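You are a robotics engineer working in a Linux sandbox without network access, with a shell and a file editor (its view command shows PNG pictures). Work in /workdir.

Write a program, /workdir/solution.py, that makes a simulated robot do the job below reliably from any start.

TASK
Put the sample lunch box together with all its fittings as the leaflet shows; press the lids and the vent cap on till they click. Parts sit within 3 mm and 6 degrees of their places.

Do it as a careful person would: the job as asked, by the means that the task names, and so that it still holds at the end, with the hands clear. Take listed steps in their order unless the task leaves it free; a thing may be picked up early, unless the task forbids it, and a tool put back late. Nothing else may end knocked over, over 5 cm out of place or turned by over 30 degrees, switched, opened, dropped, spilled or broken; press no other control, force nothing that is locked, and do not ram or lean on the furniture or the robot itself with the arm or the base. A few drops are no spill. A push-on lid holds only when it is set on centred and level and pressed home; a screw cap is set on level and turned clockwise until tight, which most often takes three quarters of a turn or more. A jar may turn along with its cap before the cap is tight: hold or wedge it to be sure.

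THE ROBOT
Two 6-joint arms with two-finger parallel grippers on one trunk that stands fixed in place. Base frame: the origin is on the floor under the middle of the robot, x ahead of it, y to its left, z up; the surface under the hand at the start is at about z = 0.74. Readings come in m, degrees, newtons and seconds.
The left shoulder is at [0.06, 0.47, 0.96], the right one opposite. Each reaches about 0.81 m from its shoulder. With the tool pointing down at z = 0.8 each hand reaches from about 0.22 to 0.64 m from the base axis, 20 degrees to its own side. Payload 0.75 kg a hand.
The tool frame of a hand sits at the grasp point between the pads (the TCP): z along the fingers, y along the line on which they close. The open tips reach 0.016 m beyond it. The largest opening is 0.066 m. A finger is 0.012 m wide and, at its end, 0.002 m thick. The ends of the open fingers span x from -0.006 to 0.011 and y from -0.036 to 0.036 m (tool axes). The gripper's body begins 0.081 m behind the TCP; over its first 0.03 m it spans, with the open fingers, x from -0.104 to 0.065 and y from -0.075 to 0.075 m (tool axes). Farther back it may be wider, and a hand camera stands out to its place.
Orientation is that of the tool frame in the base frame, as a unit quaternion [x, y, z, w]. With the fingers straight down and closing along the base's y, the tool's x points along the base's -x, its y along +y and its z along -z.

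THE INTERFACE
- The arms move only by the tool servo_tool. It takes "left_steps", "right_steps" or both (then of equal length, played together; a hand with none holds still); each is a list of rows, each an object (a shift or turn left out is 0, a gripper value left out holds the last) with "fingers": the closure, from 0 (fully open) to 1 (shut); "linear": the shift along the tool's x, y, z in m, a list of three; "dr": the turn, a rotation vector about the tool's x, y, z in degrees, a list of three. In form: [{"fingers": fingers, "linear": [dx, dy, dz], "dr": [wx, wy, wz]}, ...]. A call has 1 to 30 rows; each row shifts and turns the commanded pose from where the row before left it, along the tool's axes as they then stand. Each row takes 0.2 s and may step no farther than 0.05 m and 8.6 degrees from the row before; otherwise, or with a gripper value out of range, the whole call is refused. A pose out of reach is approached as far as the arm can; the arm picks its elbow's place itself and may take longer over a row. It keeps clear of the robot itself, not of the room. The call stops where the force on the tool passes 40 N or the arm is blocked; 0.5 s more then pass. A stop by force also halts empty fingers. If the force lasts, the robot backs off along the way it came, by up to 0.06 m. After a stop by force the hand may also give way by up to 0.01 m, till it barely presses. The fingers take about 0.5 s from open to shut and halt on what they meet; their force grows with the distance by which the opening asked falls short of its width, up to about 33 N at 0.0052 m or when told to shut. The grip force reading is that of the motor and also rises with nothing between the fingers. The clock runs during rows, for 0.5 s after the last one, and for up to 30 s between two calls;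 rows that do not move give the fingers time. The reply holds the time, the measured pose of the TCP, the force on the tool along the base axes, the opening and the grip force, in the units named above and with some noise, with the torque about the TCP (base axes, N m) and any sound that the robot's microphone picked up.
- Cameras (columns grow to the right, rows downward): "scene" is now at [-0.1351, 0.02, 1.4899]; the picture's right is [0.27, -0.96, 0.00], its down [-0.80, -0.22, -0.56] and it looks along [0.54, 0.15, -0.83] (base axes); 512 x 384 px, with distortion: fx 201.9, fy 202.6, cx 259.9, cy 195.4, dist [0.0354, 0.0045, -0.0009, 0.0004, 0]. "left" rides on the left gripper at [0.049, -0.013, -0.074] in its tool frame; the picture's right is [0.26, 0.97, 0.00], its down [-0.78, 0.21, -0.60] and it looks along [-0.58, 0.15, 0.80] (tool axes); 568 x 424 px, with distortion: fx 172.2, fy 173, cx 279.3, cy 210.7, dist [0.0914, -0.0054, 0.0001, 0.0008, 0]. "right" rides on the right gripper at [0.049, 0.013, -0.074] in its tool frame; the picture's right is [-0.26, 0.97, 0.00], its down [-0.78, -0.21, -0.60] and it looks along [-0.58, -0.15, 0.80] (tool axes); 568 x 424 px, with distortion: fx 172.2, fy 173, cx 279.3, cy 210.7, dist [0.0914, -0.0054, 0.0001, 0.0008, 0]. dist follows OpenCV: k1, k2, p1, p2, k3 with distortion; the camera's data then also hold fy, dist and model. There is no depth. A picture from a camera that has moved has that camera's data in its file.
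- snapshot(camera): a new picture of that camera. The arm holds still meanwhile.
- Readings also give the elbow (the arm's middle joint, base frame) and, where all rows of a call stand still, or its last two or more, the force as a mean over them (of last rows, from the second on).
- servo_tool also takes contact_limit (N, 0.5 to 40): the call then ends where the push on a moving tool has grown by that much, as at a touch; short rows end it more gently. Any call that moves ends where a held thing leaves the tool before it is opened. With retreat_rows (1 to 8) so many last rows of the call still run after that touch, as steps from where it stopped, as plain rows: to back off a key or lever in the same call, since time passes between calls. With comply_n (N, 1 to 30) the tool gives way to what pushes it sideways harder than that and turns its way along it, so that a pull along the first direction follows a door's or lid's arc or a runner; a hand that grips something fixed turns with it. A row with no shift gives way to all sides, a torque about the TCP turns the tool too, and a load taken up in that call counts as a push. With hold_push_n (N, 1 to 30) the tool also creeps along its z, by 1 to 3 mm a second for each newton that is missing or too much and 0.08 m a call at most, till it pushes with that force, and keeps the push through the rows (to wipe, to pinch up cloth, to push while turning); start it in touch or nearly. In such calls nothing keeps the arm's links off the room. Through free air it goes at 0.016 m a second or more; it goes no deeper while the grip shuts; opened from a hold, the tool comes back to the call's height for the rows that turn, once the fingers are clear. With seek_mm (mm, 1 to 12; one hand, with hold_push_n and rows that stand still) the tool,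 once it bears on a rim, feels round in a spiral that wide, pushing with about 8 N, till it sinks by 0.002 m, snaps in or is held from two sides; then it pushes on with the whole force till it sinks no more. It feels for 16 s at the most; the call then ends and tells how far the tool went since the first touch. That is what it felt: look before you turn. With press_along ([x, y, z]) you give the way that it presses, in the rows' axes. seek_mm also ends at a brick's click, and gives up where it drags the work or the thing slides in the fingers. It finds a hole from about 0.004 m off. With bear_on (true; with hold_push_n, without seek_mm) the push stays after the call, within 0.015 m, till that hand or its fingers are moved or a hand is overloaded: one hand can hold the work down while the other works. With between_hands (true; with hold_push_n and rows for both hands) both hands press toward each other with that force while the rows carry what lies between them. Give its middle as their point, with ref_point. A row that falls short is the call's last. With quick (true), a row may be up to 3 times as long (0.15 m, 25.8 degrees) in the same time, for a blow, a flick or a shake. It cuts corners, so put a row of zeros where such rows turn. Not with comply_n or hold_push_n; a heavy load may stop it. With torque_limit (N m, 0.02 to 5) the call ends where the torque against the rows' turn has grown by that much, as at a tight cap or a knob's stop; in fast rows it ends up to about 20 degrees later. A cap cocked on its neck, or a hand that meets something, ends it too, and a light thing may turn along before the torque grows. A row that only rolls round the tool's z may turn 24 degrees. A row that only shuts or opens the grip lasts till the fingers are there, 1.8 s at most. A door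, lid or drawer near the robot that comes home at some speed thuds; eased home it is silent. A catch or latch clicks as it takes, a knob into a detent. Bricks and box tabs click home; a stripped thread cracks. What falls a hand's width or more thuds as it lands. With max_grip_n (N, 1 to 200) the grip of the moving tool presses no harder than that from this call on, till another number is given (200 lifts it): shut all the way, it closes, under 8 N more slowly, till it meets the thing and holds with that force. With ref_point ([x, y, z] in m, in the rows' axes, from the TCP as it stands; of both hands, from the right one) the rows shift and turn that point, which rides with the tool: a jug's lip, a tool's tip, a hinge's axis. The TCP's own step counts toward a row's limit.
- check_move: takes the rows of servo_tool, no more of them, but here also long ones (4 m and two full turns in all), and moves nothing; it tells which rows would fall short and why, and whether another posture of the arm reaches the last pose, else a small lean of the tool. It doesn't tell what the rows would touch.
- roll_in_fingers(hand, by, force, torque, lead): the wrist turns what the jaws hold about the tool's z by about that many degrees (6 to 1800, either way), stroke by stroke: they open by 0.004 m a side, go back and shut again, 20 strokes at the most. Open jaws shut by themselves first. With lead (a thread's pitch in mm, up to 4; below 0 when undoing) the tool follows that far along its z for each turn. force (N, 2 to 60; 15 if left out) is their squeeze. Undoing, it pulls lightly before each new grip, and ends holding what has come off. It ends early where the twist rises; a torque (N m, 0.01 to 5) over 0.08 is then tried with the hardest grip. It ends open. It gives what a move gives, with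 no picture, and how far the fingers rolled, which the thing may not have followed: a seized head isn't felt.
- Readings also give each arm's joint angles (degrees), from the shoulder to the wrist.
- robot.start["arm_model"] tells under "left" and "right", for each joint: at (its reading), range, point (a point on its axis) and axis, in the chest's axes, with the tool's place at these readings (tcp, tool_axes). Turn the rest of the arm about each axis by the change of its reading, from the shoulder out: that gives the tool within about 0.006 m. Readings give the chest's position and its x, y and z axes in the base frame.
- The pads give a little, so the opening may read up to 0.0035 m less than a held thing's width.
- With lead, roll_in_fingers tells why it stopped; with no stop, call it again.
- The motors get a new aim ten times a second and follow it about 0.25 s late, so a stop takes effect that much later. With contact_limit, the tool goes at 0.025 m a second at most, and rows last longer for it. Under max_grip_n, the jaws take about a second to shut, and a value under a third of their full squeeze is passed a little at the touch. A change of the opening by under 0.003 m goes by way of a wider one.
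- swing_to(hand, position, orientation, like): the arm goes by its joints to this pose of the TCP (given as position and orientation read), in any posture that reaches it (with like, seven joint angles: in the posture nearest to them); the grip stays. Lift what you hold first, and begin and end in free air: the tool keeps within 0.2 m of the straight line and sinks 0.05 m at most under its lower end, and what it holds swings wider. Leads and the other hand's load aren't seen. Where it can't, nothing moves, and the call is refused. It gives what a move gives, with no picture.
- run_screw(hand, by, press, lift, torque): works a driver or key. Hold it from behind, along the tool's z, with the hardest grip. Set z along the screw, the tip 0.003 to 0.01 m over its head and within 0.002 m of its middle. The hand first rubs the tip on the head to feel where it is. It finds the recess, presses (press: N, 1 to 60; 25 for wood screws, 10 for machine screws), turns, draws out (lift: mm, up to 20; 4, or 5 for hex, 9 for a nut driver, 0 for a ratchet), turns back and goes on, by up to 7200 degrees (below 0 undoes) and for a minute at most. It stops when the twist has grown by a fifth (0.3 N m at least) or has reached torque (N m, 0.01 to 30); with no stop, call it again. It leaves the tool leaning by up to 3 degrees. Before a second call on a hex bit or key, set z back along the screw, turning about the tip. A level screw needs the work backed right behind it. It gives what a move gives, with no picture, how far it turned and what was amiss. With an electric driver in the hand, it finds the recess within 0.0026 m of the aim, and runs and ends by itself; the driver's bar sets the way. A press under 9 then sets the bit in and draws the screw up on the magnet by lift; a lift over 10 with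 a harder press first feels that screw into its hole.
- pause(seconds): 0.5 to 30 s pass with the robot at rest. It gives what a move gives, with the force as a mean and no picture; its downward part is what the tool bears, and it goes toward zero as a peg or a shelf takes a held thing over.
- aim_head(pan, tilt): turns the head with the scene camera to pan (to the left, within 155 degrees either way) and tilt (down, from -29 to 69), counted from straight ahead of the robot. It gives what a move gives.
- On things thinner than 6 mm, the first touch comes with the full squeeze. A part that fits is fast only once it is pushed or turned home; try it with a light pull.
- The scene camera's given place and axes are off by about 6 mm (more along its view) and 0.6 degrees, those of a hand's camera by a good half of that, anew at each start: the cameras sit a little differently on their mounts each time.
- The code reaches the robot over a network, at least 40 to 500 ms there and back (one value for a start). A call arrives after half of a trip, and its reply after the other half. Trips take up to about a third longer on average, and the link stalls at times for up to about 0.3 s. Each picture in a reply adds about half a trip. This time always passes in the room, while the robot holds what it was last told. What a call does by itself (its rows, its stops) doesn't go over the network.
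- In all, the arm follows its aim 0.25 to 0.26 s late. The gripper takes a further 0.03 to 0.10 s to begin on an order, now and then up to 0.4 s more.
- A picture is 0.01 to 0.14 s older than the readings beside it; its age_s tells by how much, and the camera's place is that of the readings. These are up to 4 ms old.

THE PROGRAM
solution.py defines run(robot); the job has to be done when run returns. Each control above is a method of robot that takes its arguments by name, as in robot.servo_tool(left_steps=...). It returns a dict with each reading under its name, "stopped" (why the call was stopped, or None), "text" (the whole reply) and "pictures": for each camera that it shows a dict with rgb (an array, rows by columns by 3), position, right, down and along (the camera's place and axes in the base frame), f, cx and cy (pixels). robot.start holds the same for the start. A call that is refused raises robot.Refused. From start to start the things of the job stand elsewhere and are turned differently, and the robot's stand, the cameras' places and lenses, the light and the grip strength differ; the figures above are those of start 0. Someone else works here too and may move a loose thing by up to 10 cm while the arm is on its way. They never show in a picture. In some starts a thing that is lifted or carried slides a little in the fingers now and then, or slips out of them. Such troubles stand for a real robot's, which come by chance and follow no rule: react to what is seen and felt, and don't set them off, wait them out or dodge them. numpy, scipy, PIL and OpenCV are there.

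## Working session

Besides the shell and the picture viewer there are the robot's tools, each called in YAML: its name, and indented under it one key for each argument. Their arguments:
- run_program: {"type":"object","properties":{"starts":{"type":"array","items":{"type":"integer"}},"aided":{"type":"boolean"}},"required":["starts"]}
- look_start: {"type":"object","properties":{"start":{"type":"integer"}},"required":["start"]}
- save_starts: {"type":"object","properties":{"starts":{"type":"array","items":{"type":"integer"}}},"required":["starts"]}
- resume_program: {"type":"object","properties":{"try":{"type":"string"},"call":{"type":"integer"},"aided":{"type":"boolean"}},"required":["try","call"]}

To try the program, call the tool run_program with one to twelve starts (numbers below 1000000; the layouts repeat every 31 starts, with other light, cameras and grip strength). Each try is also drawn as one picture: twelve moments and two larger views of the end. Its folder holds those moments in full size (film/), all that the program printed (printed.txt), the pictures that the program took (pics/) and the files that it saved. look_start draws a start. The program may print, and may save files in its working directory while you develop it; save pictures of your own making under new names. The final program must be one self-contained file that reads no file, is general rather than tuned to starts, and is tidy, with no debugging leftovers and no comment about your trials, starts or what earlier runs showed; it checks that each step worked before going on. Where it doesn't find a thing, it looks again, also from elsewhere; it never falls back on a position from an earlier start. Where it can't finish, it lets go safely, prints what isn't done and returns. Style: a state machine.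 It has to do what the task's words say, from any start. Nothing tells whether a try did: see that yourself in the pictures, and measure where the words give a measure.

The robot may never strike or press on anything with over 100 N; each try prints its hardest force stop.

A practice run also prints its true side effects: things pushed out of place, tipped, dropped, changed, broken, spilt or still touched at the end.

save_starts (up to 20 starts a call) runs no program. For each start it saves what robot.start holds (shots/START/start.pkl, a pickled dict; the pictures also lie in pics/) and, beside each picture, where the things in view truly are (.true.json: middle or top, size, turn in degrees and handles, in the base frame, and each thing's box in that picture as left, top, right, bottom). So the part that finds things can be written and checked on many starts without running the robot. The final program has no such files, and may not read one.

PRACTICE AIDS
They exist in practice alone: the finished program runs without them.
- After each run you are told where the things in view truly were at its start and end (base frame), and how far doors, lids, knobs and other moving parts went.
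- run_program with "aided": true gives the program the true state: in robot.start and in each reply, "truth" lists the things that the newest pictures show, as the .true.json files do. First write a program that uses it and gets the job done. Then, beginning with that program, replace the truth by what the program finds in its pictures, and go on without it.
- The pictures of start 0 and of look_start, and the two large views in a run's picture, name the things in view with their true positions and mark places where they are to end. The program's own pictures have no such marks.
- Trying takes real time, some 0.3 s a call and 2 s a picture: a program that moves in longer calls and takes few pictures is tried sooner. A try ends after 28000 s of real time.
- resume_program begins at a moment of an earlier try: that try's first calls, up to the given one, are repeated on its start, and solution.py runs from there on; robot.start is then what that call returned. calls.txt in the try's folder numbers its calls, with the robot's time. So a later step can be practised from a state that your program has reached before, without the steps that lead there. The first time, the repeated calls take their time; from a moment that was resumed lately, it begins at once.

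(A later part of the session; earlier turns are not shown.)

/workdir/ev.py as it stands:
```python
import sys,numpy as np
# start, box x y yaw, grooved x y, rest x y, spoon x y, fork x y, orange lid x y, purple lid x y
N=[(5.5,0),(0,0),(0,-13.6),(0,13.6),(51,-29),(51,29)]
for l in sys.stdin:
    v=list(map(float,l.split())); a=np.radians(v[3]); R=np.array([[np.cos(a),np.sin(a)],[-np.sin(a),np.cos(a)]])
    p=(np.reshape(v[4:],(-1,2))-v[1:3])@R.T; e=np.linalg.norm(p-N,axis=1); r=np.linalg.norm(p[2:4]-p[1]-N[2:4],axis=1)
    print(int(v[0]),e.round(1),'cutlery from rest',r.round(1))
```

run_program:
  starts: [167,168,169,170,171,172,173,174,175,176,177,178]

```text
start 167: the program ran to its end; ended at 735 s after 451 calls; force stops 0; side effects: none; picture: runs/037_start167/film.png
truly, at the start (base frame, m): sample lunch box middle [0.469, 0.001, 0.771], turned -93.0 degrees; grooved divider middle [0.555, 0.143, 0.744], turned 5.0 degrees; short divider middle [0.345, 0.214, 0.762], turned -75.0 degrees; orange sauce pot middle [0.541, -0.146, 0.754], turned 89.0 degrees; purple sauce pot middle [0.339, -0.211, 0.754], turned -165.0 degrees; cutlery rest middle [0.537, 0.292, 0.744], turned 58.0 degrees; thick spoon middle [0.306, 0.05, 0.746], turned -97.0 degrees; thick fork middle [0.363, 0.005, 0.746], turned -90.0 degrees; orange pot lid middle [0.63, -0.229, 0.746], turned 109.0 degrees; purple pot lid middle [0.321, -0.116, 0.746], turned -131.0 degrees; lunch box lid middle [0.62, 0.01, 0.757], turned -90.0 degrees; vent cap middle [0.465, -0.161, 0.748], turned -44.0 degrees; two numeral middle [0.385, -0.317, 0.78], turned -90.0 degrees; yuan sign middle [0.465, -0.317, 0.78], turned -90.0 degrees; seven numeral middle [0.385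, -0.373, 0.78], turned -90.0 degrees; divider holder middle [0.367, 0.219, 0.748], turned -75.0 degrees
truly, at the end (base frame, m): sample lunch box middle [0.47, 0.0, 0.771], turned -93.0 degrees; grooved divider middle [0.47, -0.005, 0.761], turned -3.0 degrees; cutlery rest middle [0.47, 0.0, 0.783], turned -93.0 degrees; thick spoon middle [0.457, 0.0, 0.789], turned -92.0 degrees; thick fork middle [0.484, -0.001, 0.789], turned -93.0 degrees; orange pot lid middle [0.439, -0.05, 0.77], turned 75.0 degrees; purple pot lid middle [0.497, -0.052, 0.77], turned 36.0 degrees; lunch box lid middle [0.47, 0.0, 0.813], turned -93.0 degrees; vent cap middle [0.47, 0.0, 0.83], turned 4.0 degrees; seven numeral middle [0.385, -0.373, 0.78], turned -90.0 degrees; numeral rail middle [0.35, -0.56, 0.758], turned -90.0 degrees; two numeral middle [0.385, -0.317, 0.78], turned -90.0 degrees; nine numeral middle [0.465, -0.373, 0.78], turned -90.0 degrees; yellow pane middle [0.532, 0.555, 0.811], turned -90.0 degrees; lantern roof middle [0.405, 0.61, 0.775], turned -90.0 degrees; price stand base middle [0.475, -0.56, 0.751], turned -90.0 degrees
The lunch box is put together.

start 168: the program ran to its end; ended at 921 s after 537 calls; force stops 0; side effects: none; picture: runs/037_start168/film.png
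truly, at the start (base frame, m): sample lunch box middle [0.48, 0.06, 0.771], turned -90.0 degrees; grooved divider middle [0.335, 0.291, 0.744], turned -92.0 degrees; short divider middle [0.389, 0.27, 0.762], turned -88.0 degrees; orange sauce pot middle [0.369, -0.143, 0.754], turned 136.0 degrees; purple sauce pot middle [0.677, -0.105, 0.754], turned 107.0 degrees; cutlery rest middle [0.619, 0.266, 0.744], turned 138.0 degrees; thick spoon middle [0.332, 0.04, 0.746], turned -90.0 degrees; thick fork middle [0.374, 0.068, 0.746], turned -87.0 degrees; orange pot lid middle [0.46, -0.153, 0.746], turned -52.0 degrees; purple pot lid middle [0.593, -0.094, 0.746], turned -21.0 degrees; lunch box lid middle [0.645, 0.062, 0.757], turned -90.0 degrees; vent cap middle [0.351, -0.068, 0.748], turned -171.0 degrees; two numeral middle [0.385, -0.267, 0.78], turned -90.0 degrees; yuan sign middle [0.465, -0.267, 0.78], turned -90.0 degrees; seven numeral middle [0.385, -0.323, 0.78], turned -90.0 degrees; nine numeral middle [0.465, -0.323, 0.78], turned -90.0 degrees
truly, at the end (base frame, m): sample lunch box middle [0.481, 0.061, 0.771], turned -90.0 degrees; grooved divider middle [0.482, 0.056, 0.761], turned 0.0 degrees; orange sauce pot middle [0.452, 0.011, 0.758], turned 64.0 degrees; cutlery rest middle [0.481, 0.062, 0.783], turned 90.0 degrees; thick spoon middle [0.468, 0.062, 0.789], turned -89.0 degrees; thick fork middle [0.495, 0.061, 0.789], turned -91.0 degrees; orange pot lid middle [0.452, 0.011, 0.77], turned 26.0 degrees; purple pot lid middle [0.51, 0.01, 0.77], turned 129.0 degrees; lunch box lid middle [0.481, 0.061, 0.813], turned -90.0 degrees; vent cap middle [0.481, 0.061, 0.83], turned -171.0 degrees; numeral rail middle [0.35, -0.51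, 0.758], turned -90.0 degrees; seven numeral middle [0.385, -0.323, 0.78], turned -90.0 degrees; price stand base middle [0.475, -0.51, 0.751], turned -90.0 degrees; yellow pane middle [0.532, 0.605, 0.811], turned -90.0 degrees; nine numeral middle [0.465, -0.323, 0.78], turned -90.0 degrees; two numeral middle [0.385, -0.267, 0.78], turned -90.0 degrees
The lunch box is put together.

start 169: the program ran to its end; ended at 1176 s after 606 calls; force stops 0; side effects: none; picture: runs/037_start169/film.png
truly, at the start (base frame, m): sample lunch box middle [0.48, 0.01, 0.771], turned -90.0 degrees; grooved divider middle [0.64, 0.242, 0.744], turned -120.0 degrees; short divider middle [0.322, 0.192, 0.762], turned -97.0 degrees; orange sauce pot middle [0.49, -0.212, 0.754], turned 146.0 degrees; purple sauce pot middle [0.318, -0.219, 0.754], turned -18.0 degrees; cutlery rest middle [0.5, 0.281, 0.744], turned -65.0 degrees; thick spoon middle [0.316, 0.028, 0.746], turned -84.0 degrees; thick fork middle [0.374, 0.021, 0.746], turned -79.0 degrees; orange pot lid middle [0.569, -0.175, 0.746], turned -173.0 degrees; purple pot lid middle [0.402, -0.163, 0.746], turned -97.0 degrees; lunch box lid middle [0.62, 0.01, 0.757], turned -90.0 degrees; vent cap middle [0.409, -0.252, 0.748], turned 44.0 degrees; divider holder middle [0.344, 0.19, 0.748], turned -97.0 degrees; two numeral middle [0.385, -0.317, 0.78], turned -90.0 degrees; yuan sign middle [0.465, -0.317, 0.78], turned -90.0 degrees; seven numeral middle [0.385, -0.373, 0.78], turned -90.0 degrees
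truly, at the end (base frame, m): sample lunch box middle [0.5, 0.002, 0.771], turned -88.0 degrees; grooved divider middle [0.5, -0.003, 0.761], turned 2.0 degrees; orange sauce pot middle [0.472, -0.05, 0.758], turned 147.0 degrees; cutlery rest middle [0.499, 0.002, 0.783], turned -88.0 degrees; thick spoon middle [0.487, 0.001, 0.789], turned -87.0 degrees; thick fork middle [0.513, 0.002, 0.789], turned -88.0 degrees; orange pot lid middle [0.472, -0.05, 0.77], turned 149.0 degrees; purple pot lid middle [0.531, -0.047, 0.77], turned -35.0 degrees; lunch box lid middle [0.5, 0.002, 0.813], turned -88.0 degrees; vent cap middle [0.5, 0.002, 0.83], turned -154.0 degrees; seven numeral middle [0.385, -0.373, 0.78], turned -90.0 degrees; numeral rail middle [0.35, -0.56, 0.758], turned -90.0 degrees; nine numeral middle [0.465, -0.373, 0.78], turned -90.0 degrees; two numeral middle [0.385, -0.317, 0.78], turned -90.0 degrees; yellow pane middle [0.531, 0.555, 0.811], turned -90.0 degrees; lantern roof middle [0.405, 0.61, 0.775], turned -90.0 degrees
Setback: the box lid is out of reach.
The lunch box is put together.

start 170: the program ran to its end; ended at 1002 s after 542 calls; force stops 0; side effects: none; picture: runs/037_start170/film.png
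truly, at the start (base frame, m): sample lunch box middle [0.41, -0.006, 0.771], turned -88.0 degrees; grooved divider middle [0.401, 0.169, 0.744], turned 83.0 degrees; short divider middle [0.261, 0.187, 0.762], turned -89.0 degrees; orange sauce pot middle [0.296, -0.111, 0.754], turned -62.0 degrees; purple sauce pot middle [0.305, -0.199, 0.754], turned -138.0 degrees; cutlery rest middle [0.545, 0.162, 0.744], turned 2.0 degrees; thick spoon middle [0.445, -0.193, 0.746], turned -10.0 degrees; thick fork middle [0.459, 0.28, 0.746], turned 156.0 degrees; orange pot lid middle [0.292, -0.039, 0.746], turned 159.0 degrees; purple pot lid middle [0.561, -0.197, 0.746], turned -134.0 degrees; lunch box lid middle [0.583, 0.01, 0.757], turned -91.0 degrees; vent cap middle [0.232, -0.216, 0.748], turned 145.0 degrees; two numeral middle [0.335, -0.317, 0.78], turned -90.0 degrees; yuan sign middle [0.415, -0.317, 0.78], turned -90.0 degrees; seven numeral middle [0.335, -0.373, 0.78], turned -90.0 degrees; nine numeral middle [0.415, -0.373, 0.78], turned -90.0 degrees
truly, at the end (base frame, m): sample lunch box middle [0.404, -0.017, 0.771], turned -83.0 degrees; grooved divider middle [0.405, -0.023, 0.761], turned 7.0 degrees; cutlery rest middle [0.404, -0.018, 0.783], turned -84.0 degrees; thick spoon middle [0.39, -0.019, 0.789], turned -83.0 degrees; thick fork middle [0.418, -0.016, 0.789], turned -84.0 degrees; orange pot lid middle [0.381, -0.071, 0.77], turned -163.0 degrees; purple pot lid middle [0.439, -0.064, 0.77], turned 171.0 degrees; lunch box lid middle [0.404, -0.017, 0.813], turned -84.0 degrees; vent cap middle [0.404, -0.017, 0.83], turned -109.0 degrees; seven numeral middle [0.335, -0.373, 0.78], turned -90.0 degrees; yellow pane middle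 [0.482, 0.555, 0.811], turned -90.0 degrees; nine numeral middle [0.415, -0.373, 0.78], turned -90.0 degrees; numeral rail middle [0.3, -0.56, 0.758], turned -90.0 degrees; two numeral middle [0.335, -0.317, 0.78], turned -90.0 degrees; yellow pane middle [0.523, 0.555, 0.811], turned -90.0 degrees; lantern roof middle [0.355, 0.61, 0.775], turned -90.0 degrees
Setback: the orange pot is not where it was.
The lunch box is put together.

start 171: the program ran to its end; ended at 1027 s after 629 calls; force stops 0; side effects: none; picture: runs/037_start171/film.png
truly, at the start (base frame, m): sample lunch box middle [0.474, 0.018, 0.771], turned -95.0 degrees; grooved divider middle [0.518, 0.264, 0.744], turned -14.0 degrees; short divider middle [0.332, 0.223, 0.762], turned -88.0 degrees; orange sauce pot middle [0.367, -0.069, 0.754], turned -94.0 degrees; purple sauce pot middle [0.323, -0.246, 0.754], turned -90.0 degrees; cutlery rest middle [0.532, 0.186, 0.744], turned -2.0 degrees; thick spoon middle [0.299, 0.006, 0.746], turned -89.0 degrees; thick fork middle [0.369, 0.056, 0.746], turned -89.0 degrees; orange pot lid middle [0.616, -0.185, 0.746], turned 61.0 degrees; purple pot lid middle [0.438, -0.157, 0.746], turned -76.0 degrees; lunch box lid middle [0.64, 0.014, 0.757], turned 83.0 degrees; vent cap middle [0.35, -0.152, 0.748], turned -129.0 degrees; divider holder middle [0.354, 0.223, 0.748], turned -88.0 degrees; two numeral middle [0.385, -0.317, 0.78], turned -90.0 degrees; seven numeral middle [0.385, -0.373, 0.78], turned -90.0 degrees; yuan sign middle [0.465, -0.317, 0.78], turned -90.0 degrees
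truly, at the end (base frame, m): sample lunch box middle [0.476, 0.008, 0.771], turned -94.0 degrees; grooved divider middle [0.476, 0.002, 0.761], turned -4.0 degrees; cutlery rest middle [0.475, 0.008, 0.783], turned -94.0 degrees; thick spoon middle [0.462, 0.008, 0.789], turned -94.0 degrees; thick fork middle [0.49, 0.006, 0.789], turned -95.0 degrees; orange pot lid middle [0.443, -0.04, 0.77], turned 27.0 degrees; purple pot lid middle [0.501, -0.046, 0.77], turned -68.0 degrees; lunch box lid middle [0.476, 0.008, 0.813], turned 86.0 degrees; vent cap middle [0.476, 0.008, 0.83], turned 166.0 degrees; seven numeral middle [0.385, -0.373, 0.78], turned -90.0 degrees; numeral rail middle [0.35, -0.56, 0.758], turned -90.0 degrees; nine numeral middle [0.465, -0.373, 0.78], turned -90.0 degrees; two numeral middle [0.385, -0.317, 0.78], turned -90.0 degrees; yellow pane middle [0.532, 0.555, 0.811], turned -90.0 degrees; lantern roof middle [0.405, 0.61, 0.775], turned -90.0 degrees; yuan sign middle [0.465, -0.317, 0.78], turned -90.0 degrees
The lunch box is put together.

start 172: the program ran to its end; ended at 1151 s after 541 calls; force stops 0; side effects: none; picture: runs/037_start172/film.png
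truly, at the start (base frame, m): sample lunch box middle [0.413, 0.103, 0.771], turned -88.0 degrees; grooved divider middle [0.226, 0.086, 0.744], turned -96.0 degrees; short divider middle [0.374, 0.292, 0.762], turned -90.0 degrees; orange sauce pot middle [0.301, 0.048, 0.754], turned -4.0 degrees; purple sauce pot middle [0.304, -0.073, 0.754], turned -57.0 degrees; cutlery rest middle [0.53, 0.323, 0.744], turned -95.0 degrees; thick spoon middle [0.294, 0.158, 0.746], turned -107.0 degrees; thick fork middle [0.559, -0.123, 0.746], turned -5.0 degrees; orange pot lid middle [0.597, -0.062, 0.746], turned 40.0 degrees; purple pot lid middle [0.384, -0.082, 0.746], turned -160.0 degrees; lunch box lid middle [0.57, 0.116, 0.757], turned -89.0 degrees; vent cap middle [0.504, -0.037, 0.748], turned -24.0 degrees; two numeral middle [0.335, -0.217, 0.78], turned -90.0 degrees; yuan sign middle [0.415, -0.217, 0.78], turned -90.0 degrees; four numeral middle [0.495, -0.217, 0.78], turned -90.0 degrees; seven numeral middle [0.335, -0.273, 0.78], turned -90.0 degrees
truly, at the end (base frame, m): sample lunch box middle [0.416, 0.103, 0.771], turned -88.0 degrees; grooved divider middle [0.416, 0.097, 0.761], turned 2.0 degrees; orange sauce pot middle [0.39, 0.051, 0.758], turned 26.0 degrees; cutlery rest middle [0.416, 0.103, 0.783], turned 92.0 degrees; thick spoon middle [0.403, 0.102, 0.789], turned -88.0 degrees; thick fork middle [0.43, 0.104, 0.789], turned -88.0 degrees; orange pot lid middle [0.39, 0.051, 0.77], turned 137.0 degrees; purple pot lid middle [0.446, 0.053, 0.77], turned -137.0 degrees; lunch box lid middle [0.416, 0.103, 0.813], turned -88.0 degrees; vent cap middle [0.416, 0.103, 0.83], turned -2.0 degrees; numeral rail middle [0.3, -0.46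, 0.758], turned -90.0 degrees; price stand base middle [0.425, -0.46, 0.751], turned -90.0 degrees; seven numeral middle [0.335, -0.273, 0.78], turned -90.0 degrees; yellow pane middle [0.482, 0.655, 0.811], turned -90.0 degrees; nine numeral middle [0.415, -0.273, 0.78], turned -90.0 degrees; divider holder middle [0.396, 0.293, 0.748], turned -90.0 degrees
The lunch box is put together.

start 173: the program ran to its end; ended at 998 s after 501 calls; force stops 0; side effects: none; picture: runs/037_start173/film.png
truly, at the start (base frame, m): sample lunch box middle [0.53, 0.16, 0.771], turned -90.0 degrees; grooved divider middle [0.563, 0.454, 0.744], turned 35.0 degrees; short divider middle [0.361, 0.365, 0.762], turned -85.0 degrees; orange sauce pot middle [0.54, -0.074, 0.754], turned 45.0 degrees; purple sauce pot middle [0.452, -0.085, 0.754], turned -133.0 degrees; cutlery rest middle [0.569, 0.357, 0.744], turned -180.0 degrees; thick spoon middle [0.356, 0.175, 0.746], turned -98.0 degrees; thick fork middle [0.43, 0.176, 0.746], turned -90.0 degrees; orange pot lid middle [0.492, 0.017, 0.746], turned 64.0 degrees; purple pot lid middle [0.618, -0.06, 0.746], turned -66.0 degrees; lunch box lid middle [0.682, 0.205, 0.757], turned -91.0 degrees; vent cap middle [0.417, 0.025, 0.748], turned -2.0 degrees; divider holder middle [0.383, 0.367, 0.748], turned -85.0 degrees; two numeral middle [0.435, -0.167, 0.78], turned -90.0 degrees; seven numeral middle [0.435, -0.223, 0.78], turned -90.0 degrees; yuan sign middle [0.515, -0.167, 0.78], turned -90.0 degrees
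truly, at the end (base frame, m): sample lunch box middle [0.533, 0.207, 0.771], turned -89.0 degrees; grooved divider middle [0.533, 0.202, 0.761], turned 1.0 degrees; cutlery rest middle [0.534, 0.207, 0.783], turned -89.0 degrees; thick spoon middle [0.519, 0.208, 0.789], turned -88.0 degrees; thick fork middle [0.547, 0.208, 0.789], turned -88.0 degrees; orange pot lid middle [0.506, 0.155, 0.77], turned -45.0 degrees; purple pot lid middle [0.564, 0.157, 0.77], turned -46.0 degrees; lunch box lid middle [0.533, 0.207, 0.813], turned -89.0 degrees; vent cap middle [0.533, 0.207, 0.83], turned 117.0 degrees; numeral rail middle [0.4, -0.41, 0.758], turned -90.0 degrees; divider holder middle [0.383, 0.367, 0.748], turned -85.0 degrees; price stand base middle [0.525, -0.41, 0.751], turned -90.0 degrees; seven numeral middle [0.435, -0.223, 0.78], turned -90.0 degrees; nine numeral middle [0.515, -0.223, 0.78], turned -90.0 degrees; yellow pane middle [0.582, 0.705, 0.811], turned -90.0 degrees; two numeral middle [0.435, -0.167, 0.78], turned -90.0 degrees
Setback: the box is not where it was.
The lunch box is put together.

start 174: the program ran to its end; ended at 1015 s after 492 calls; force stops 0; side effects: none; picture: runs/037_start174/film.png
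truly, at the start (base frame, m): sample lunch box middle [0.48, 0.16, 0.771], turned -90.0 degrees; grooved divider middle [0.393, 0.354, 0.762], turned 103.0 degrees; short divider middle [0.353, 0.344, 0.762], turned -77.0 degrees; orange sauce pot middle [0.456, 0.029, 0.754], turned 157.0 degrees; purple sauce pot middle [0.37, -0.042, 0.754], turned -15.0 degrees; cutlery rest middle [0.504, 0.38, 0.744], turned -109.0 degrees; thick spoon middle [0.334, 0.18, 0.746], turned -91.0 degrees; thick fork middle [0.387, 0.181, 0.746], turned -93.0 degrees; orange pot lid middle [0.62, -0.112, 0.746], turned -57.0 degrees; purple pot lid middle [0.544, -0.011, 0.746], turned -174.0 degrees; lunch box lid middle [0.62, 0.16, 0.757], turned -90.0 degrees; vent cap middle [0.32, 0.076, 0.748], turned -137.0 degrees; two numeral middle [0.385, -0.167, 0.78], turned -90.0 degrees; seven numeral middle [0.385, -0.223, 0.78], turned -90.0 degrees; yuan sign middle [0.465, -0.167, 0.78], turned -90.0 degrees; nine numeral middle [0.465, -0.223, 0.78], turned -90.0 degrees
truly, at the end (base frame, m): sample lunch box middle [0.478, 0.151, 0.771], turned -90.0 degrees; grooved divider middle [0.478, 0.145, 0.761], turned 0.0 degrees; cutlery rest middle [0.478, 0.151, 0.783], turned 91.0 degrees; thick spoon middle [0.465, 0.149, 0.789], turned -89.0 degrees; thick fork middle [0.491, 0.152, 0.789], turned -89.0 degrees; orange pot lid middle [0.449, 0.1, 0.77], turned -148.0 degrees; purple pot lid middle [0.507, 0.1, 0.77], turned -113.0 degrees; lunch box lid middle [0.478, 0.151, 0.813], turned -90.0 degrees; vent cap middle [0.478, 0.151, 0.83], turned 132.0 degrees; numeral rail middle [0.35, -0.41, 0.758], turned -90.0 degrees; divider holder middle [0.371, 0.349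, 0.748], turned -78.0 degrees; price stand base middle [0.475, -0.41, 0.751], turned -90.0 degrees; seven numeral middle [0.385, -0.223, 0.78], turned -90.0 degrees; yellow pane middle [0.532, 0.705, 0.811], turned -90.0 degrees; nine numeral middle [0.465, -0.223, 0.78], turned -90.0 degrees; two numeral middle [0.385, -0.167, 0.78], turned -90.0 degrees
Setback: the orange pot lid is not where it was.
The lunch box is put together.

start 175: the program ran to its end; ended at 938 s after 473 calls; force stops 0; side effects: none; picture: runs/037_start175/film.png
truly, at the start (base frame, m): sample lunch box middle [0.468, 0.041, 0.771], turned -87.0 degrees; grooved divider middle [0.449, 0.29, 0.744], turned 116.0 degrees; short divider middle [0.313, 0.263, 0.762], turned -87.0 degrees; orange sauce pot middle [0.671, -0.188, 0.754], turned 66.0 degrees; purple sauce pot middle [0.421, -0.19, 0.754], turned 48.0 degrees; cutlery rest middle [0.596, 0.284, 0.744], turned -37.0 degrees; thick spoon middle [0.301, 0.019, 0.746], turned -114.0 degrees; thick fork middle [0.373, 0.06, 0.746], turned -90.0 degrees; orange pot lid middle [0.456, -0.11, 0.746], turned 57.0 degrees; purple pot lid middle [0.31, -0.199, 0.746], turned 23.0 degrees; lunch box lid middle [0.631, 0.082, 0.757], turned -95.0 degrees; vent cap middle [0.621, -0.128, 0.748], turned -31.0 degrees; two numeral middle [0.385, -0.267, 0.78], turned -90.0 degrees; seven numeral middle [0.385, -0.323, 0.78], turned -90.0 degrees; yuan sign middle [0.465, -0.267, 0.78], turned -90.0 degrees; nine numeral middle [0.465, -0.323, 0.78], turned -90.0 degrees
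truly, at the end (base frame, m): sample lunch box middle [0.47, 0.042, 0.771], turned -88.0 degrees; grooved divider middle [0.471, 0.036, 0.761], turned 2.0 degrees; orange sauce pot middle [0.443, -0.01, 0.758], turned 158.0 degrees; cutlery rest middle [0.471, 0.041, 0.783], turned -88.0 degrees; thick spoon middle [0.458, 0.04, 0.789], turned -87.0 degrees; thick fork middle [0.484, 0.042, 0.789], turned -87.0 degrees; orange pot lid middle [0.443, -0.01, 0.77], turned 39.0 degrees; purple pot lid middle [0.502, -0.008, 0.77], turned 155.0 degrees; lunch box lid middle [0.47, 0.042, 0.813], turned -87.0 degrees; vent cap middle [0.47, 0.042, 0.831], turned 32.0 degrees; numeral rail middle [0.35, -0.51, 0.758], turned -90.0 degrees; seven numeral middle [0.385, -0.323, 0.78], turned -90.0 degrees; price stand base middle [0.475, -0.51, 0.751], turned -90.0 degrees; nine numeral middle [0.465, -0.323, 0.78], turned -90.0 degrees; yellow pane middle [0.531, 0.605, 0.811], turned -90.0 degrees; two numeral middle [0.385, -0.267, 0.78], turned -90.0 degrees
The lunch box is put together.

start 176: the program ran to its end; ended at 1211 s after 650 calls; force stops 0; side effects: none; picture: runs/037_start176/film.png
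truly, at the start (base frame, m): sample lunch box middle [0.43, 0.06, 0.771], turned -90.0 degrees; grooved divider middle [0.236, 0.211, 0.744], turned -86.0 degrees; short divider middle [0.316, 0.256, 0.762], turned -83.0 degrees; orange sauce pot middle [0.503, -0.082, 0.754], turned -103.0 degrees; purple sauce pot middle [0.328, -0.075, 0.754], turned 163.0 degrees; cutlery rest middle [0.547, 0.274, 0.744], turned -152.0 degrees; thick spoon middle [0.252, 0.048, 0.746], turned -85.0 degrees; thick fork middle [0.321, 0.087, 0.746], turned -88.0 degrees; orange pot lid middle [0.469, -0.183, 0.746], turned -172.0 degrees; purple pot lid middle [0.612, -0.092, 0.746], turned 103.0 degrees; lunch box lid middle [0.587, 0.083, 0.757], turned -89.0 degrees; vent cap middle [0.596, -0.161, 0.748], turned 126.0 degrees; yuan sign middle [0.415, -0.267, 0.78], turned -90.0 degrees; two numeral middle [0.335, -0.267, 0.78], turned -90.0 degrees; four numeral middle [0.495, -0.267, 0.78], turned -90.0 degrees; nine numeral middle [0.415, -0.323, 0.78], turned -90.0 degrees
truly, at the end (base frame, m): sample lunch box middle [0.431, 0.059, 0.771], turned -87.0 degrees; grooved divider middle [0.432, 0.053, 0.761], turned 3.0 degrees; orange sauce pot middle [0.405, 0.007, 0.758], turned -145.0 degrees; cutlery rest middle [0.431, 0.058, 0.783], turned 93.0 degrees; thick spoon middle [0.418, 0.058, 0.789], turned -87.0 degrees; thick fork middle [0.444, 0.058, 0.789], turned -87.0 degrees; orange pot lid middle [0.405, 0.007, 0.77], turned -179.0 degrees; purple pot lid middle [0.463, 0.009, 0.77], turned 65.0 degrees; lunch box lid middle [0.431, 0.059, 0.813], turned -87.0 degrees; vent cap middle [0.431, 0.059, 0.83], turned 157.0 degrees; numeral rail middle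 [0.3, -0.51, 0.758], turned -90.0 degrees; seven numeral middle [0.335, -0.323, 0.78], turned -90.0 degrees; price stand base middle [0.425, -0.51, 0.751], turned -90.0 degrees; yellow pane middle [0.481, 0.605, 0.811], turned -90.0 degrees; nine numeral middle [0.415, -0.323, 0.78], turned -90.0 degrees; yellow pane middle [0.523, 0.605, 0.811], turned -90.0 degrees
Setback: the purple pot is not where it was.
Setback: the orange pot lid doesn't go into its place.
The lunch box is put together.

start 177: the program ran to its end; ended at 802 s after 398 calls; force stops 0; side effects: none; picture: runs/037_start177/film.png
truly, at the start (base frame, m): sample lunch box middle [0.47, 0.051, 0.771], turned -92.0 degrees; grooved divider middle [0.297, 0.266, 0.757], turned 103.0 degrees; short divider middle [0.338, 0.25, 0.762], turned -90.0 degrees; orange sauce pot middle [0.473, -0.105, 0.754], turned -13.0 degrees; purple sauce pot middle [0.368, -0.182, 0.754], turned 67.0 degrees; cutlery rest middle [0.524, 0.332, 0.744], turned -31.0 degrees; thick spoon middle [0.301, 0.025, 0.746], turned -96.0 degrees; thick fork middle [0.376, 0.07, 0.746], turned -90.0 degrees; orange pot lid middle [0.605, -0.139, 0.746], turned -94.0 degrees; purple pot lid middle [0.302, -0.158, 0.746], turned -5.0 degrees; lunch box lid middle [0.62, 0.06, 0.757], turned -90.0 degrees; vent cap middle [0.308, -0.098, 0.748], turned -65.0 degrees; two numeral middle [0.385, -0.267, 0.78], turned -90.0 degrees; seven numeral middle [0.385, -0.323, 0.78], turned -90.0 degrees; yuan sign middle [0.465, -0.267, 0.78], turned -90.0 degrees; nine numeral middle [0.465, -0.323, 0.78], turned -90.0 degrees
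truly, at the end (base frame, m): sample lunch box middle [0.469, 0.046, 0.771], turned -91.0 degrees; grooved divider middle [0.469, 0.04, 0.761], turned -1.0 degrees; orange sauce pot middle [0.439, -0.004, 0.758], turned -25.0 degrees; cutlery rest middle [0.468, 0.047, 0.783], turned 89.0 degrees; thick spoon middle [0.455, 0.047, 0.789], turned -91.0 degrees; thick fork middle [0.481, 0.045, 0.789], turned -91.0 degrees; orange pot lid middle [0.439, -0.004, 0.77], turned -127.0 degrees; purple pot lid middle [0.496, -0.006, 0.77], turned 38.0 degrees; lunch box lid middle [0.469, 0.046, 0.813], turned -91.0 degrees; vent cap middle [0.469, 0.046, 0.83], turned -86.0 degrees; numeral rail middle [0.35, -0.51, 0.758], turned -90.0 degrees; seven numeral middle [0.385, -0.323, 0.78], turned -90.0 degrees; price stand base middle [0.475, -0.51, 0.751], turned -90.0 degrees; nine numeral middle [0.465, -0.323, 0.78], turned -90.0 degrees; yellow pane middle [0.532, 0.605, 0.811], turned -90.0 degrees; two numeral middle [0.385, -0.267, 0.78], turned -90.0 degrees
The lunch box is put together.

start 178: the program ran to its end; ended at 985 s after 479 calls; force stops 0; side effects: none; picture: runs/037_start178/film.png
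truly, at the start (base frame, m): sample lunch box middle [0.417, 0.014, 0.771], turned -88.0 degrees; grooved divider middle [0.388, 0.222, 0.762], turned 114.0 degrees; short divider middle [0.35, 0.205, 0.762], turned -66.0 degrees; orange sauce pot middle [0.311, -0.142, 0.754], turned 19.0 degrees; purple sauce pot middle [0.555, -0.23, 0.754], turned 73.0 degrees; cutlery rest middle [0.507, 0.218, 0.744], turned 87.0 degrees; thick spoon middle [0.267, -0.005, 0.746], turned 127.0 degrees; thick fork middle [0.481, -0.195, 0.746], turned -82.0 degrees; orange pot lid middle [0.378, -0.175, 0.746], turned -147.0 degrees; purple pot lid middle [0.59, -0.149, 0.746], turned 157.0 degrees; lunch box lid middle [0.573, -0.004, 0.757], turned -94.0 degrees; vent cap middle [0.236, -0.168, 0.748], turned -5.0 degrees; two numeral middle [0.335, -0.317, 0.78], turned -90.0 degrees; yuan sign middle [0.415, -0.317, 0.78], turned -90.0 degrees; nine numeral middle [0.415, -0.373, 0.78], turned -90.0 degrees; seven numeral middle [0.335, -0.373, 0.78], turned -90.0 degrees
truly, at the end (base frame, m): sample lunch box middle [0.387, 0.009, 0.771], turned -87.0 degrees; grooved divider middle [0.387, 0.003, 0.761], turned 3.0 degrees; cutlery rest middle [0.387, 0.009, 0.783], turned 93.0 degrees; thick spoon middle [0.372, 0.007, 0.789], turned -87.0 degrees; thick fork middle [0.399, 0.009, 0.789], turned -87.0 degrees; orange pot lid middle [0.36, -0.043, 0.77], turned -115.0 degrees; purple pot lid middle [0.418, -0.041, 0.77], turned 119.0 degrees; lunch box lid middle [0.387, 0.009, 0.813], turned -87.0 degrees; vent cap middle [0.387, 0.009, 0.83], turned -93.0 degrees; seven numeral middle [0.335, -0.373, 0.78], turned -90.0 degrees; yellow pane middle [0.482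, 0.555, 0.811], turned -90.0 degrees; nine numeral middle [0.415, -0.373, 0.78], turned -90.0 degrees; numeral rail middle [0.3, -0.56, 0.758], turned -90.0 degrees; two numeral middle [0.335, -0.317, 0.78], turned -90.0 degrees; yellow pane middle [0.523, 0.555, 0.811], turned -90.0 degrees; price stand base middle [0.425, -0.56, 0.751], turned -90.0 degrees
Setback: the box is not where it was.
The lunch box is put together.
```

```bash
cd /workdir && cp solution.py old/solution_037.py && python3 ev.py <<'E'
167 470 0 -93 470 -5 470 0 457 0 484 -1 439 -50 497 -52
168 481 61 -90 482 56 481 62 468 62 495 61 452 11 510 10
169 500 2 -88 500 -3 499 2 487 1 513 2 472 -50 531 -47
170 404 -17 -83.5 405 -23 404 -18 390 -19 418 -16 381 -71 439 -64
171 476 8 -94 476 2 475 8 462 8 490 6 443 -40 501 -46
172 416 103 -88 416 97 416 103 403 102 430 104 390 51 446 53
173 533 207 -89 533 202 534 207 519 208 547 208 506 155 564 157
174 478 151 -90 478 145 478 151 465 149 491 152 449 100 507 100
175 470 42 -87.5 471 36 471 41 458 40 484 42 443 -10 502 -8
176 431 59 -87 432 53 431 58 418 58 444 58 405 7 463 9
177 469 46 -91 469 40 468 47 455 47 481 45 439 -4 496 -6
178 387 9 -87 387 3 387 9 372 7 399 9 360 -43 418 -41
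E
sed -n 60,279p src/c_parts.py
```

```text
167 [0.6 0.  0.9 0.5 0.9 0.8] cutlery from rest [0.9 0.5]
168 [1.1 1.  1.2 0.4 1.  0. ] cutlery from rest [0.6 1.1]
169 [0.5 1.  0.8 0.8 0.8 1. ] cutlery from rest [1.7 0.6]
170 [0.7 1.  0.7 0.7 0.1 0.6] cutlery from rest [0.7 0.7]
171 [0.6 1.  1.  1.1 1.  1.2] cutlery from rest [1.1 1.8]
172 [0.5 0.  0.8 0.7 1.2 0.8] cutlery from rest [0.8 0.7]
173 [0.5 1.  1.3 0.9 1.2 1.2] cutlery from rest [1.9 1. ]
174 [0.5 0.  2.1 1.2 0.  0. ] cutlery from rest [2.1 1.2]
175 [0.9 1.4 2.1 0.7 0.3 0.9] cutlery from rest [0.7 0.7]
176 [0.9 1.  0.6 1.8 0.5 0.7] cutlery from rest [0.9 0.9]
177 [0.5 1.4 0.9 1.8 0.5 1.2] cutlery from rest [0.6 1.9]
178 [0.6 0.  1.9 1.7 0.8 0.9] cutlery from rest [1.9 1.7]
    """A tool pose in a thing's frame, once the pads have set the thing's walls straight between them."""
    across = tool[:3, 1]
    return righting(carry(tool, TIP), across, across * (Z if abs(across[2]) > 0.5 else X + Y)) @ tool


# ---------------------------------------------------------------- the kit

SAME = np.eye(4)
TWOFOLD = [SAME, spin(Z, 180)]
FLIPS = TWOFOLD + [shift(z=34.9) @ spin(axis, 180) for axis in (X, Y)]
ROUND = [spin(Z, angle) for angle in range(0, 360, 10)]
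SIDEWAYS = spin(X, 90), spin(X, -90)


def upright(pose):
    return abs(pose[2, 2]) > 0.998


def resting_doubt(pose, sideways, yaw):
    """How far a thing may be from where it is thought to rest: shifts, then turns."""
    height, tilt = (0.6, 0.35) if upright(pose) else (2.5, 3)
    return sideways, sideways, height, tilt, tilt, yaw


class Thing:
    """A thing on the table, on another thing or in a hand.

    `turns` leave it looking the same. It stands upright or has tipped over in one of the ways `tips`.
    It belongs at `seat` on `base`, which it begins to touch `lead` above that place; on its way there
    it passes the box's rim displaced by one of the `entries`. It `snaps` into its seat, or `slides` about
    in it, or neither. It can be pulled along by the points `touches`.
    """

    def __init__(self, name, shape, turns=(SAME,), tips=(), grasps=(), touches=(), base=None, seat=None,
                 lead=0.0, entries=(SAME,), snaps=False, slides=False, bulk=None, plate=False):
        self.name, self.shape, self.bulk, self.turns = name, shape, bulk or shape, np.array(turns)
        self.lies = [SAME] + [self.grounded(tip) for tip in tips]
        self.grasps, self.touches, self.plate, self.round = grasps, touches, plate, turns is ROUND
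        self.base, self.seat, self.lead, self.entries = base, seat, lead, entries
        self.snaps, self.slides = snaps, slides
        self.carrier = self.local = None
        self.fitted = False

    def flipped(self, pose, axis, angle=180):
        """A pose turned about one of the thing's own axes through its middle."""
        return pose @ shift(*self.shape.middle) @ spin(axis, angle) @ shift(*-self.shape.middle)

    def lookalikes(self, pose):
        """The poses that a rough one may stand for: a slim thing can have any face up, a broad one doesn't roll."""
        if self.round or self.plate:
            return [pose]
        if np.ptp(self.shape.corners[:, 1]) > 30:
            return [self.flipped(pose, X, -heading(pose[2, 2:0:-1]))]
        return [self.flipped(self.flipped(pose, Z, end), X, roll) for end in (0, 180) for roll in range(0, 360, 90)]

    def settled(self, pose):
        """The attitude in which the thing is laid down from a pose: upright, or a plate on its nearest face."""
        attitudes = [lie @ turned for lie in self.lies for turned in self.turns] if self.plate else [SAME]
        return max(attitudes, key=lambda attitude: attitude[2, :3] @ pose[2, :3])

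    def grounded(self, attitude):
        middle = carry(attitude, self.shape.middle)
        lowest = carry(attitude, self.shape.corners)[:, 2].min(initial=attitude[2, 3])
        return shift(-middle[0], -middle[1], -lowest) @ attitude

    def levelled(self, pose, floor):
        """A nearly upright pose made quite upright, and set onto the floor if it is near it."""
        if not upright(pose):
            return pose
        middle = carry(pose, self.shape.middle)
        level = righting(middle, pose[:3, 2], Z * pose[2, 2]) @ pose
        standing = shift(*middle[:2], floor) @ self.grounded(level)
        return standing if apart(standing, level)[0] < 7 else level

    @property
    def placed(self):
        return self.local is not None and (not isinstance(self.carrier, Thing) or self.carrier.placed)

    @property
    def pose(self):
        return self.local if self.carrier is None else self.carrier.pose @ self.local

    @pose.setter
    def pose(self, pose):
        self.local = pose if self.carrier is None else inverse(self.carrier.pose) @ pose

    def ride(self, carrier, pose):
        self.carrier = carrier
        self.pose = pose

    @property
    def middle(self):
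        return carry(self.pose, self.shape.middle)

    @property
    def toppled(self):
        return not self.plate and self.pose[2, 2] < 0.7

    @property
    def goal(self):
        return self.base.pose @ self.seat

    @property
    def astray(self):
        """How far sideways it is from where it belongs: its worst corner, or its middle, which counts for more."""
        offsets = norm(carry(self.pose - self.goal, [self.shape.middle, *self.shape.corners])[:, :2], axis=1)
        return max(1.4 * offsets[0], offsets.max())


def box_shape():
    half_x, half_y, top, wall = 94.65, 62.65, 61.8, 2.4
    solids = [block((-half_x, half_x), (-half_y, half_y), (1.4, 3)), block((86, 92.5), (-6, 6), (3, 38))]
    edges = []
    for side in (-1, 1):
        solids += [block((-half_x, half_x), (side * half_y, side * (half_y - wall)), (1.4, top)),
                   block((side * half_x, side * (half_x - wall)), (-half_y, half_y), (1.4, top))]
        solids += [block((end * 87, end * 92.5), (side * 28.7, side * 31.7), (3, 51)) for end in (-1, 1)]
        for out, half, along in ((side * Y, half_y, X * (half_x - 7)), (side * X, half_x, Y * (half_y - 7))):
            for middle, first, second in ((out * half + Z * top, Z, out), (out * (half - wall) + Z * top, Z, -out),
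                                          (out * half + Z * 1.4, -Z, out)):
                edges.append(edge(middle - along, middle + along, first, second, 2.0))
        seat = np.array([51, side * 29, 9])
        edges += [ring(seat, 18.5, 36, side=-1), ring(seat, 21.4, 36)]
    return Shape("green", solids, edges)


def divider_holder():
    return Thing("divider holder", Shape("wood", [block((-70, 70), (-42.5, 42.5), (0, 17))]), TWOFOLD)


def numeral_rack():
    foot = block((-100, 100), (-57.5, 57.5), (0, 17))
    rows = [block((x - 9, x + 9), (-51, 51), (17, 80)) for x in (-80, 0, 80)]
    return Thing("numeral rack", Shape("wood", [foot]), TWOFOLD, bulk=Shape("wood", [foot] + rows))


def grooved_divider(box):
    shape = Shape("white", [block((-59.4, 59.4), (-2, 2), (0, 35))]
                  + [block((side * 2.6, side * 4.8), (2, 7), (12, 34)) for side in (-1, 1)], grazing=0)
    grasps = []
    for x in (-40, -28, -17, 17, 28, 40):
        grasps += pinches((x, 0, 24), Y, -Z, 4, cost=abs(x) / 8)
        grasps += pinches((x, -1.7, 17.5), Z, -Y, 35) + pinches((x, 4.5, 17.5), Z, Y, 35)
    return Thing("grooved divider", shape, tips=SIDEWAYS, grasps=grasps,
                 touches=[(x, y, 17.5) for x in (-45, 45) for y in (-2, 2)], base=box,
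                 seat=shift(8, 0, 4) @ spin(Z, 90), lead=35, entries=(spin(Z, 21), spin(Z, -21)), plate=True)


def short_divider(box):
    grasps = [grasp for x in (-30, -15, 0, 15, 30) for grasp in pinches((x, 0, 24), Y, -Z, 4, cost=abs(x) / 8)]
    grasps += [grasp for x in (-30, 30) for grasp in pinches((x, -1.7, 17.5), Z, -Y, 35)]
    shape = Shape("yellow", [block((-48.6, 48.6), (-2, 2), (0, 34.8))], grazing=0)
    return Thing("short divider", shape, FLIPS, tips=SIDEWAYS[:1], grasps=grasps,
                 touches=[(x, y, 17.5) for x in (-35, 35) for y in (-2, 2)],
                 base=box, seat=shift(-42.6, 0, 4), lead=35, entries=(shift(4),), plate=True)


def pot(box, colour, y):
    shape = Shape(colour, [drum((17.9, 1.5), (17.9, 28))], marks=[ring(28 * Z, 16.3, 48, side=-1)],
                  grazing=0, glossy=True)
    grasps = pinches((0, 0, 18), Y, -Z, 36) + pinches((0, 0, 12), Y, Z, 36, 125)
    return Thing(colour + " pot", shape, ROUND, SIDEWAYS[:1], grasps, base=box, seat=shift(51, y, 4), lead=5)


def pot_lid(base):
    shape = Shape(base.shape.colour, [drum((20.4, 0.3), (20.4, 10.6), (19.3, 11.6))])
    grasps = pinches((0, 0, 3), Y, -Z, 41) + pinches((0, 0, 8.5), Y, Z, 41, 125)
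    return Thing(base.name + " lid", shape, ROUND, grasps=grasps, touches=[(0, 0, 11.6)], base=base,
                 seat=shift(z=20), lead=8, snaps=True)


def cutlery_rest(box):
    def solids(top):
        return [block((-90.6, 90.6), (-28, 28), (1, 3)),
                *(block(xs, (-28, 28), (3, top)) for xs in ((-90.6, -73), (73, 90.6))),
                *(block((-73, 73), ys, (3, top)) for ys in ((-28, -25.9), (-1.2, 1.2), (25.9, 28)))]

    grasps = [grasp for x in range(-75, 76, 25) for grasp in pinches((x, 0, 1.5), Y, -Z, 56, cost=abs(x) / 8)]
    return Thing("cutlery rest", Shape("white", solids(9)), TWOFOLD, grasps=grasps, touches=[(-82, 0, 9), (82, 0, 9)],
                 base=box, seat=shift(z=39), lead=23, bulk=Shape("white", solids(11)))


def cutlery(name, colour, head, rest, y):
    handle = Solid([(x, side * half, z) for x in (-68.5, 10.4) for side in (-1, 1)
                    for half, z in ((4.9, 0.3), (5.95, 1.3), (5.95, 12), (4.85, 13))])
    grasps = []
    for x in (-50, -35, -20, -5):
        cost = abs(x + 17) / 6
        grasps += pinches((x, 0, 4.6), Y, -Z, 12, leans=(-20, -10, 10, 20), cost=cost)
        for (across, axis, width), side in itertools.product(((Y, Z, 12), (Z, Y, 13)), (-1, 1)):
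            for depth, penalty in ((2, 0), (-0.8, 20)):
                grasps += pinches((x, 0, 6.6) + depth * side * axis, across, side * axis, width, cost=cost + penalty)
    return Thing(name, Shape(colour, [handle] + head), tips=SIDEWAYS, grasps=grasps,
                 touches=[(-60, 0, 13), (0, 0, 13)], base=rest, seat=shift(-0.25, y, 4), lead=5, slides=True)


def box_lid(box):
    shape = Shape("green", [block((-98.6, 98.6), (-66.7, 66.7), (0.6, 8.8)), drum((20.5, 8.8), (20.5, 26)),
                            drum((4, 26), (4, 35.1), sides=12)])
    grasps = [grasp for angle in range(0, 180, 15) for grasp in pinches((0, 0, 13), turn(Z * angle) @ Y, -Z, 41, 60)]
    return Thing("box lid", shape, TWOFOLD, grasps=grasps, touches=[(-85, 0, 8.8), (85, 0, 8.8)],
                 base=box, seat=shift(z=55), lead=7, snaps=True)


def vent_cap(lid):
    shape = Shape("red", [drum((9.85, 0.3), (9.85, 15), (8.75, 16))])
    grasps = pinches((0, 0, 5), Y, -Z, 20) + pinches((0, 0, 9), Y, Z, 20, 125)
    return Thing("vent cap", shape, ROUND, SIDEWAYS[:1], grasps, touches=[(0, 0, 16)], base=lid,
                 seat=shift(z=26), lead=9, snaps=True)


def fittings(box):
    """The parts that go into and onto the box, in the leaflet's order."""
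    pots = [pot(box, "orange", -29), pot(box, "purple", 29)]
    rest, lid = cutlery_rest(box), box_lid(box)
    spoon = cutlery("spoon", "blue", [loft((10.4, 5.1, 1, 11.3), (38, 4, 1, 5.5)), drum(
        (5.7, 1), (11.35, 6), (11.35, 7), sides=20, middle=51.2, stretch=1.65)], rest, -13.6)
    fork = cutlery("fork", "pink", [loft((10.4, 5.2, 1, 11.9), (33.2, 4.2, 1, 5.2)), loft(
        (33.2, 4.2, 1, 5.2), (42.6, 10.2, 1, 5.2), (70.1, 10.2, 1, 5.2))], rest, 13.6)
    return [grooved_divider(box), short_divider(box), *pots, *map(pot_lid, pots), rest, spoon, fork, lid, vent_cap(lid)]
```

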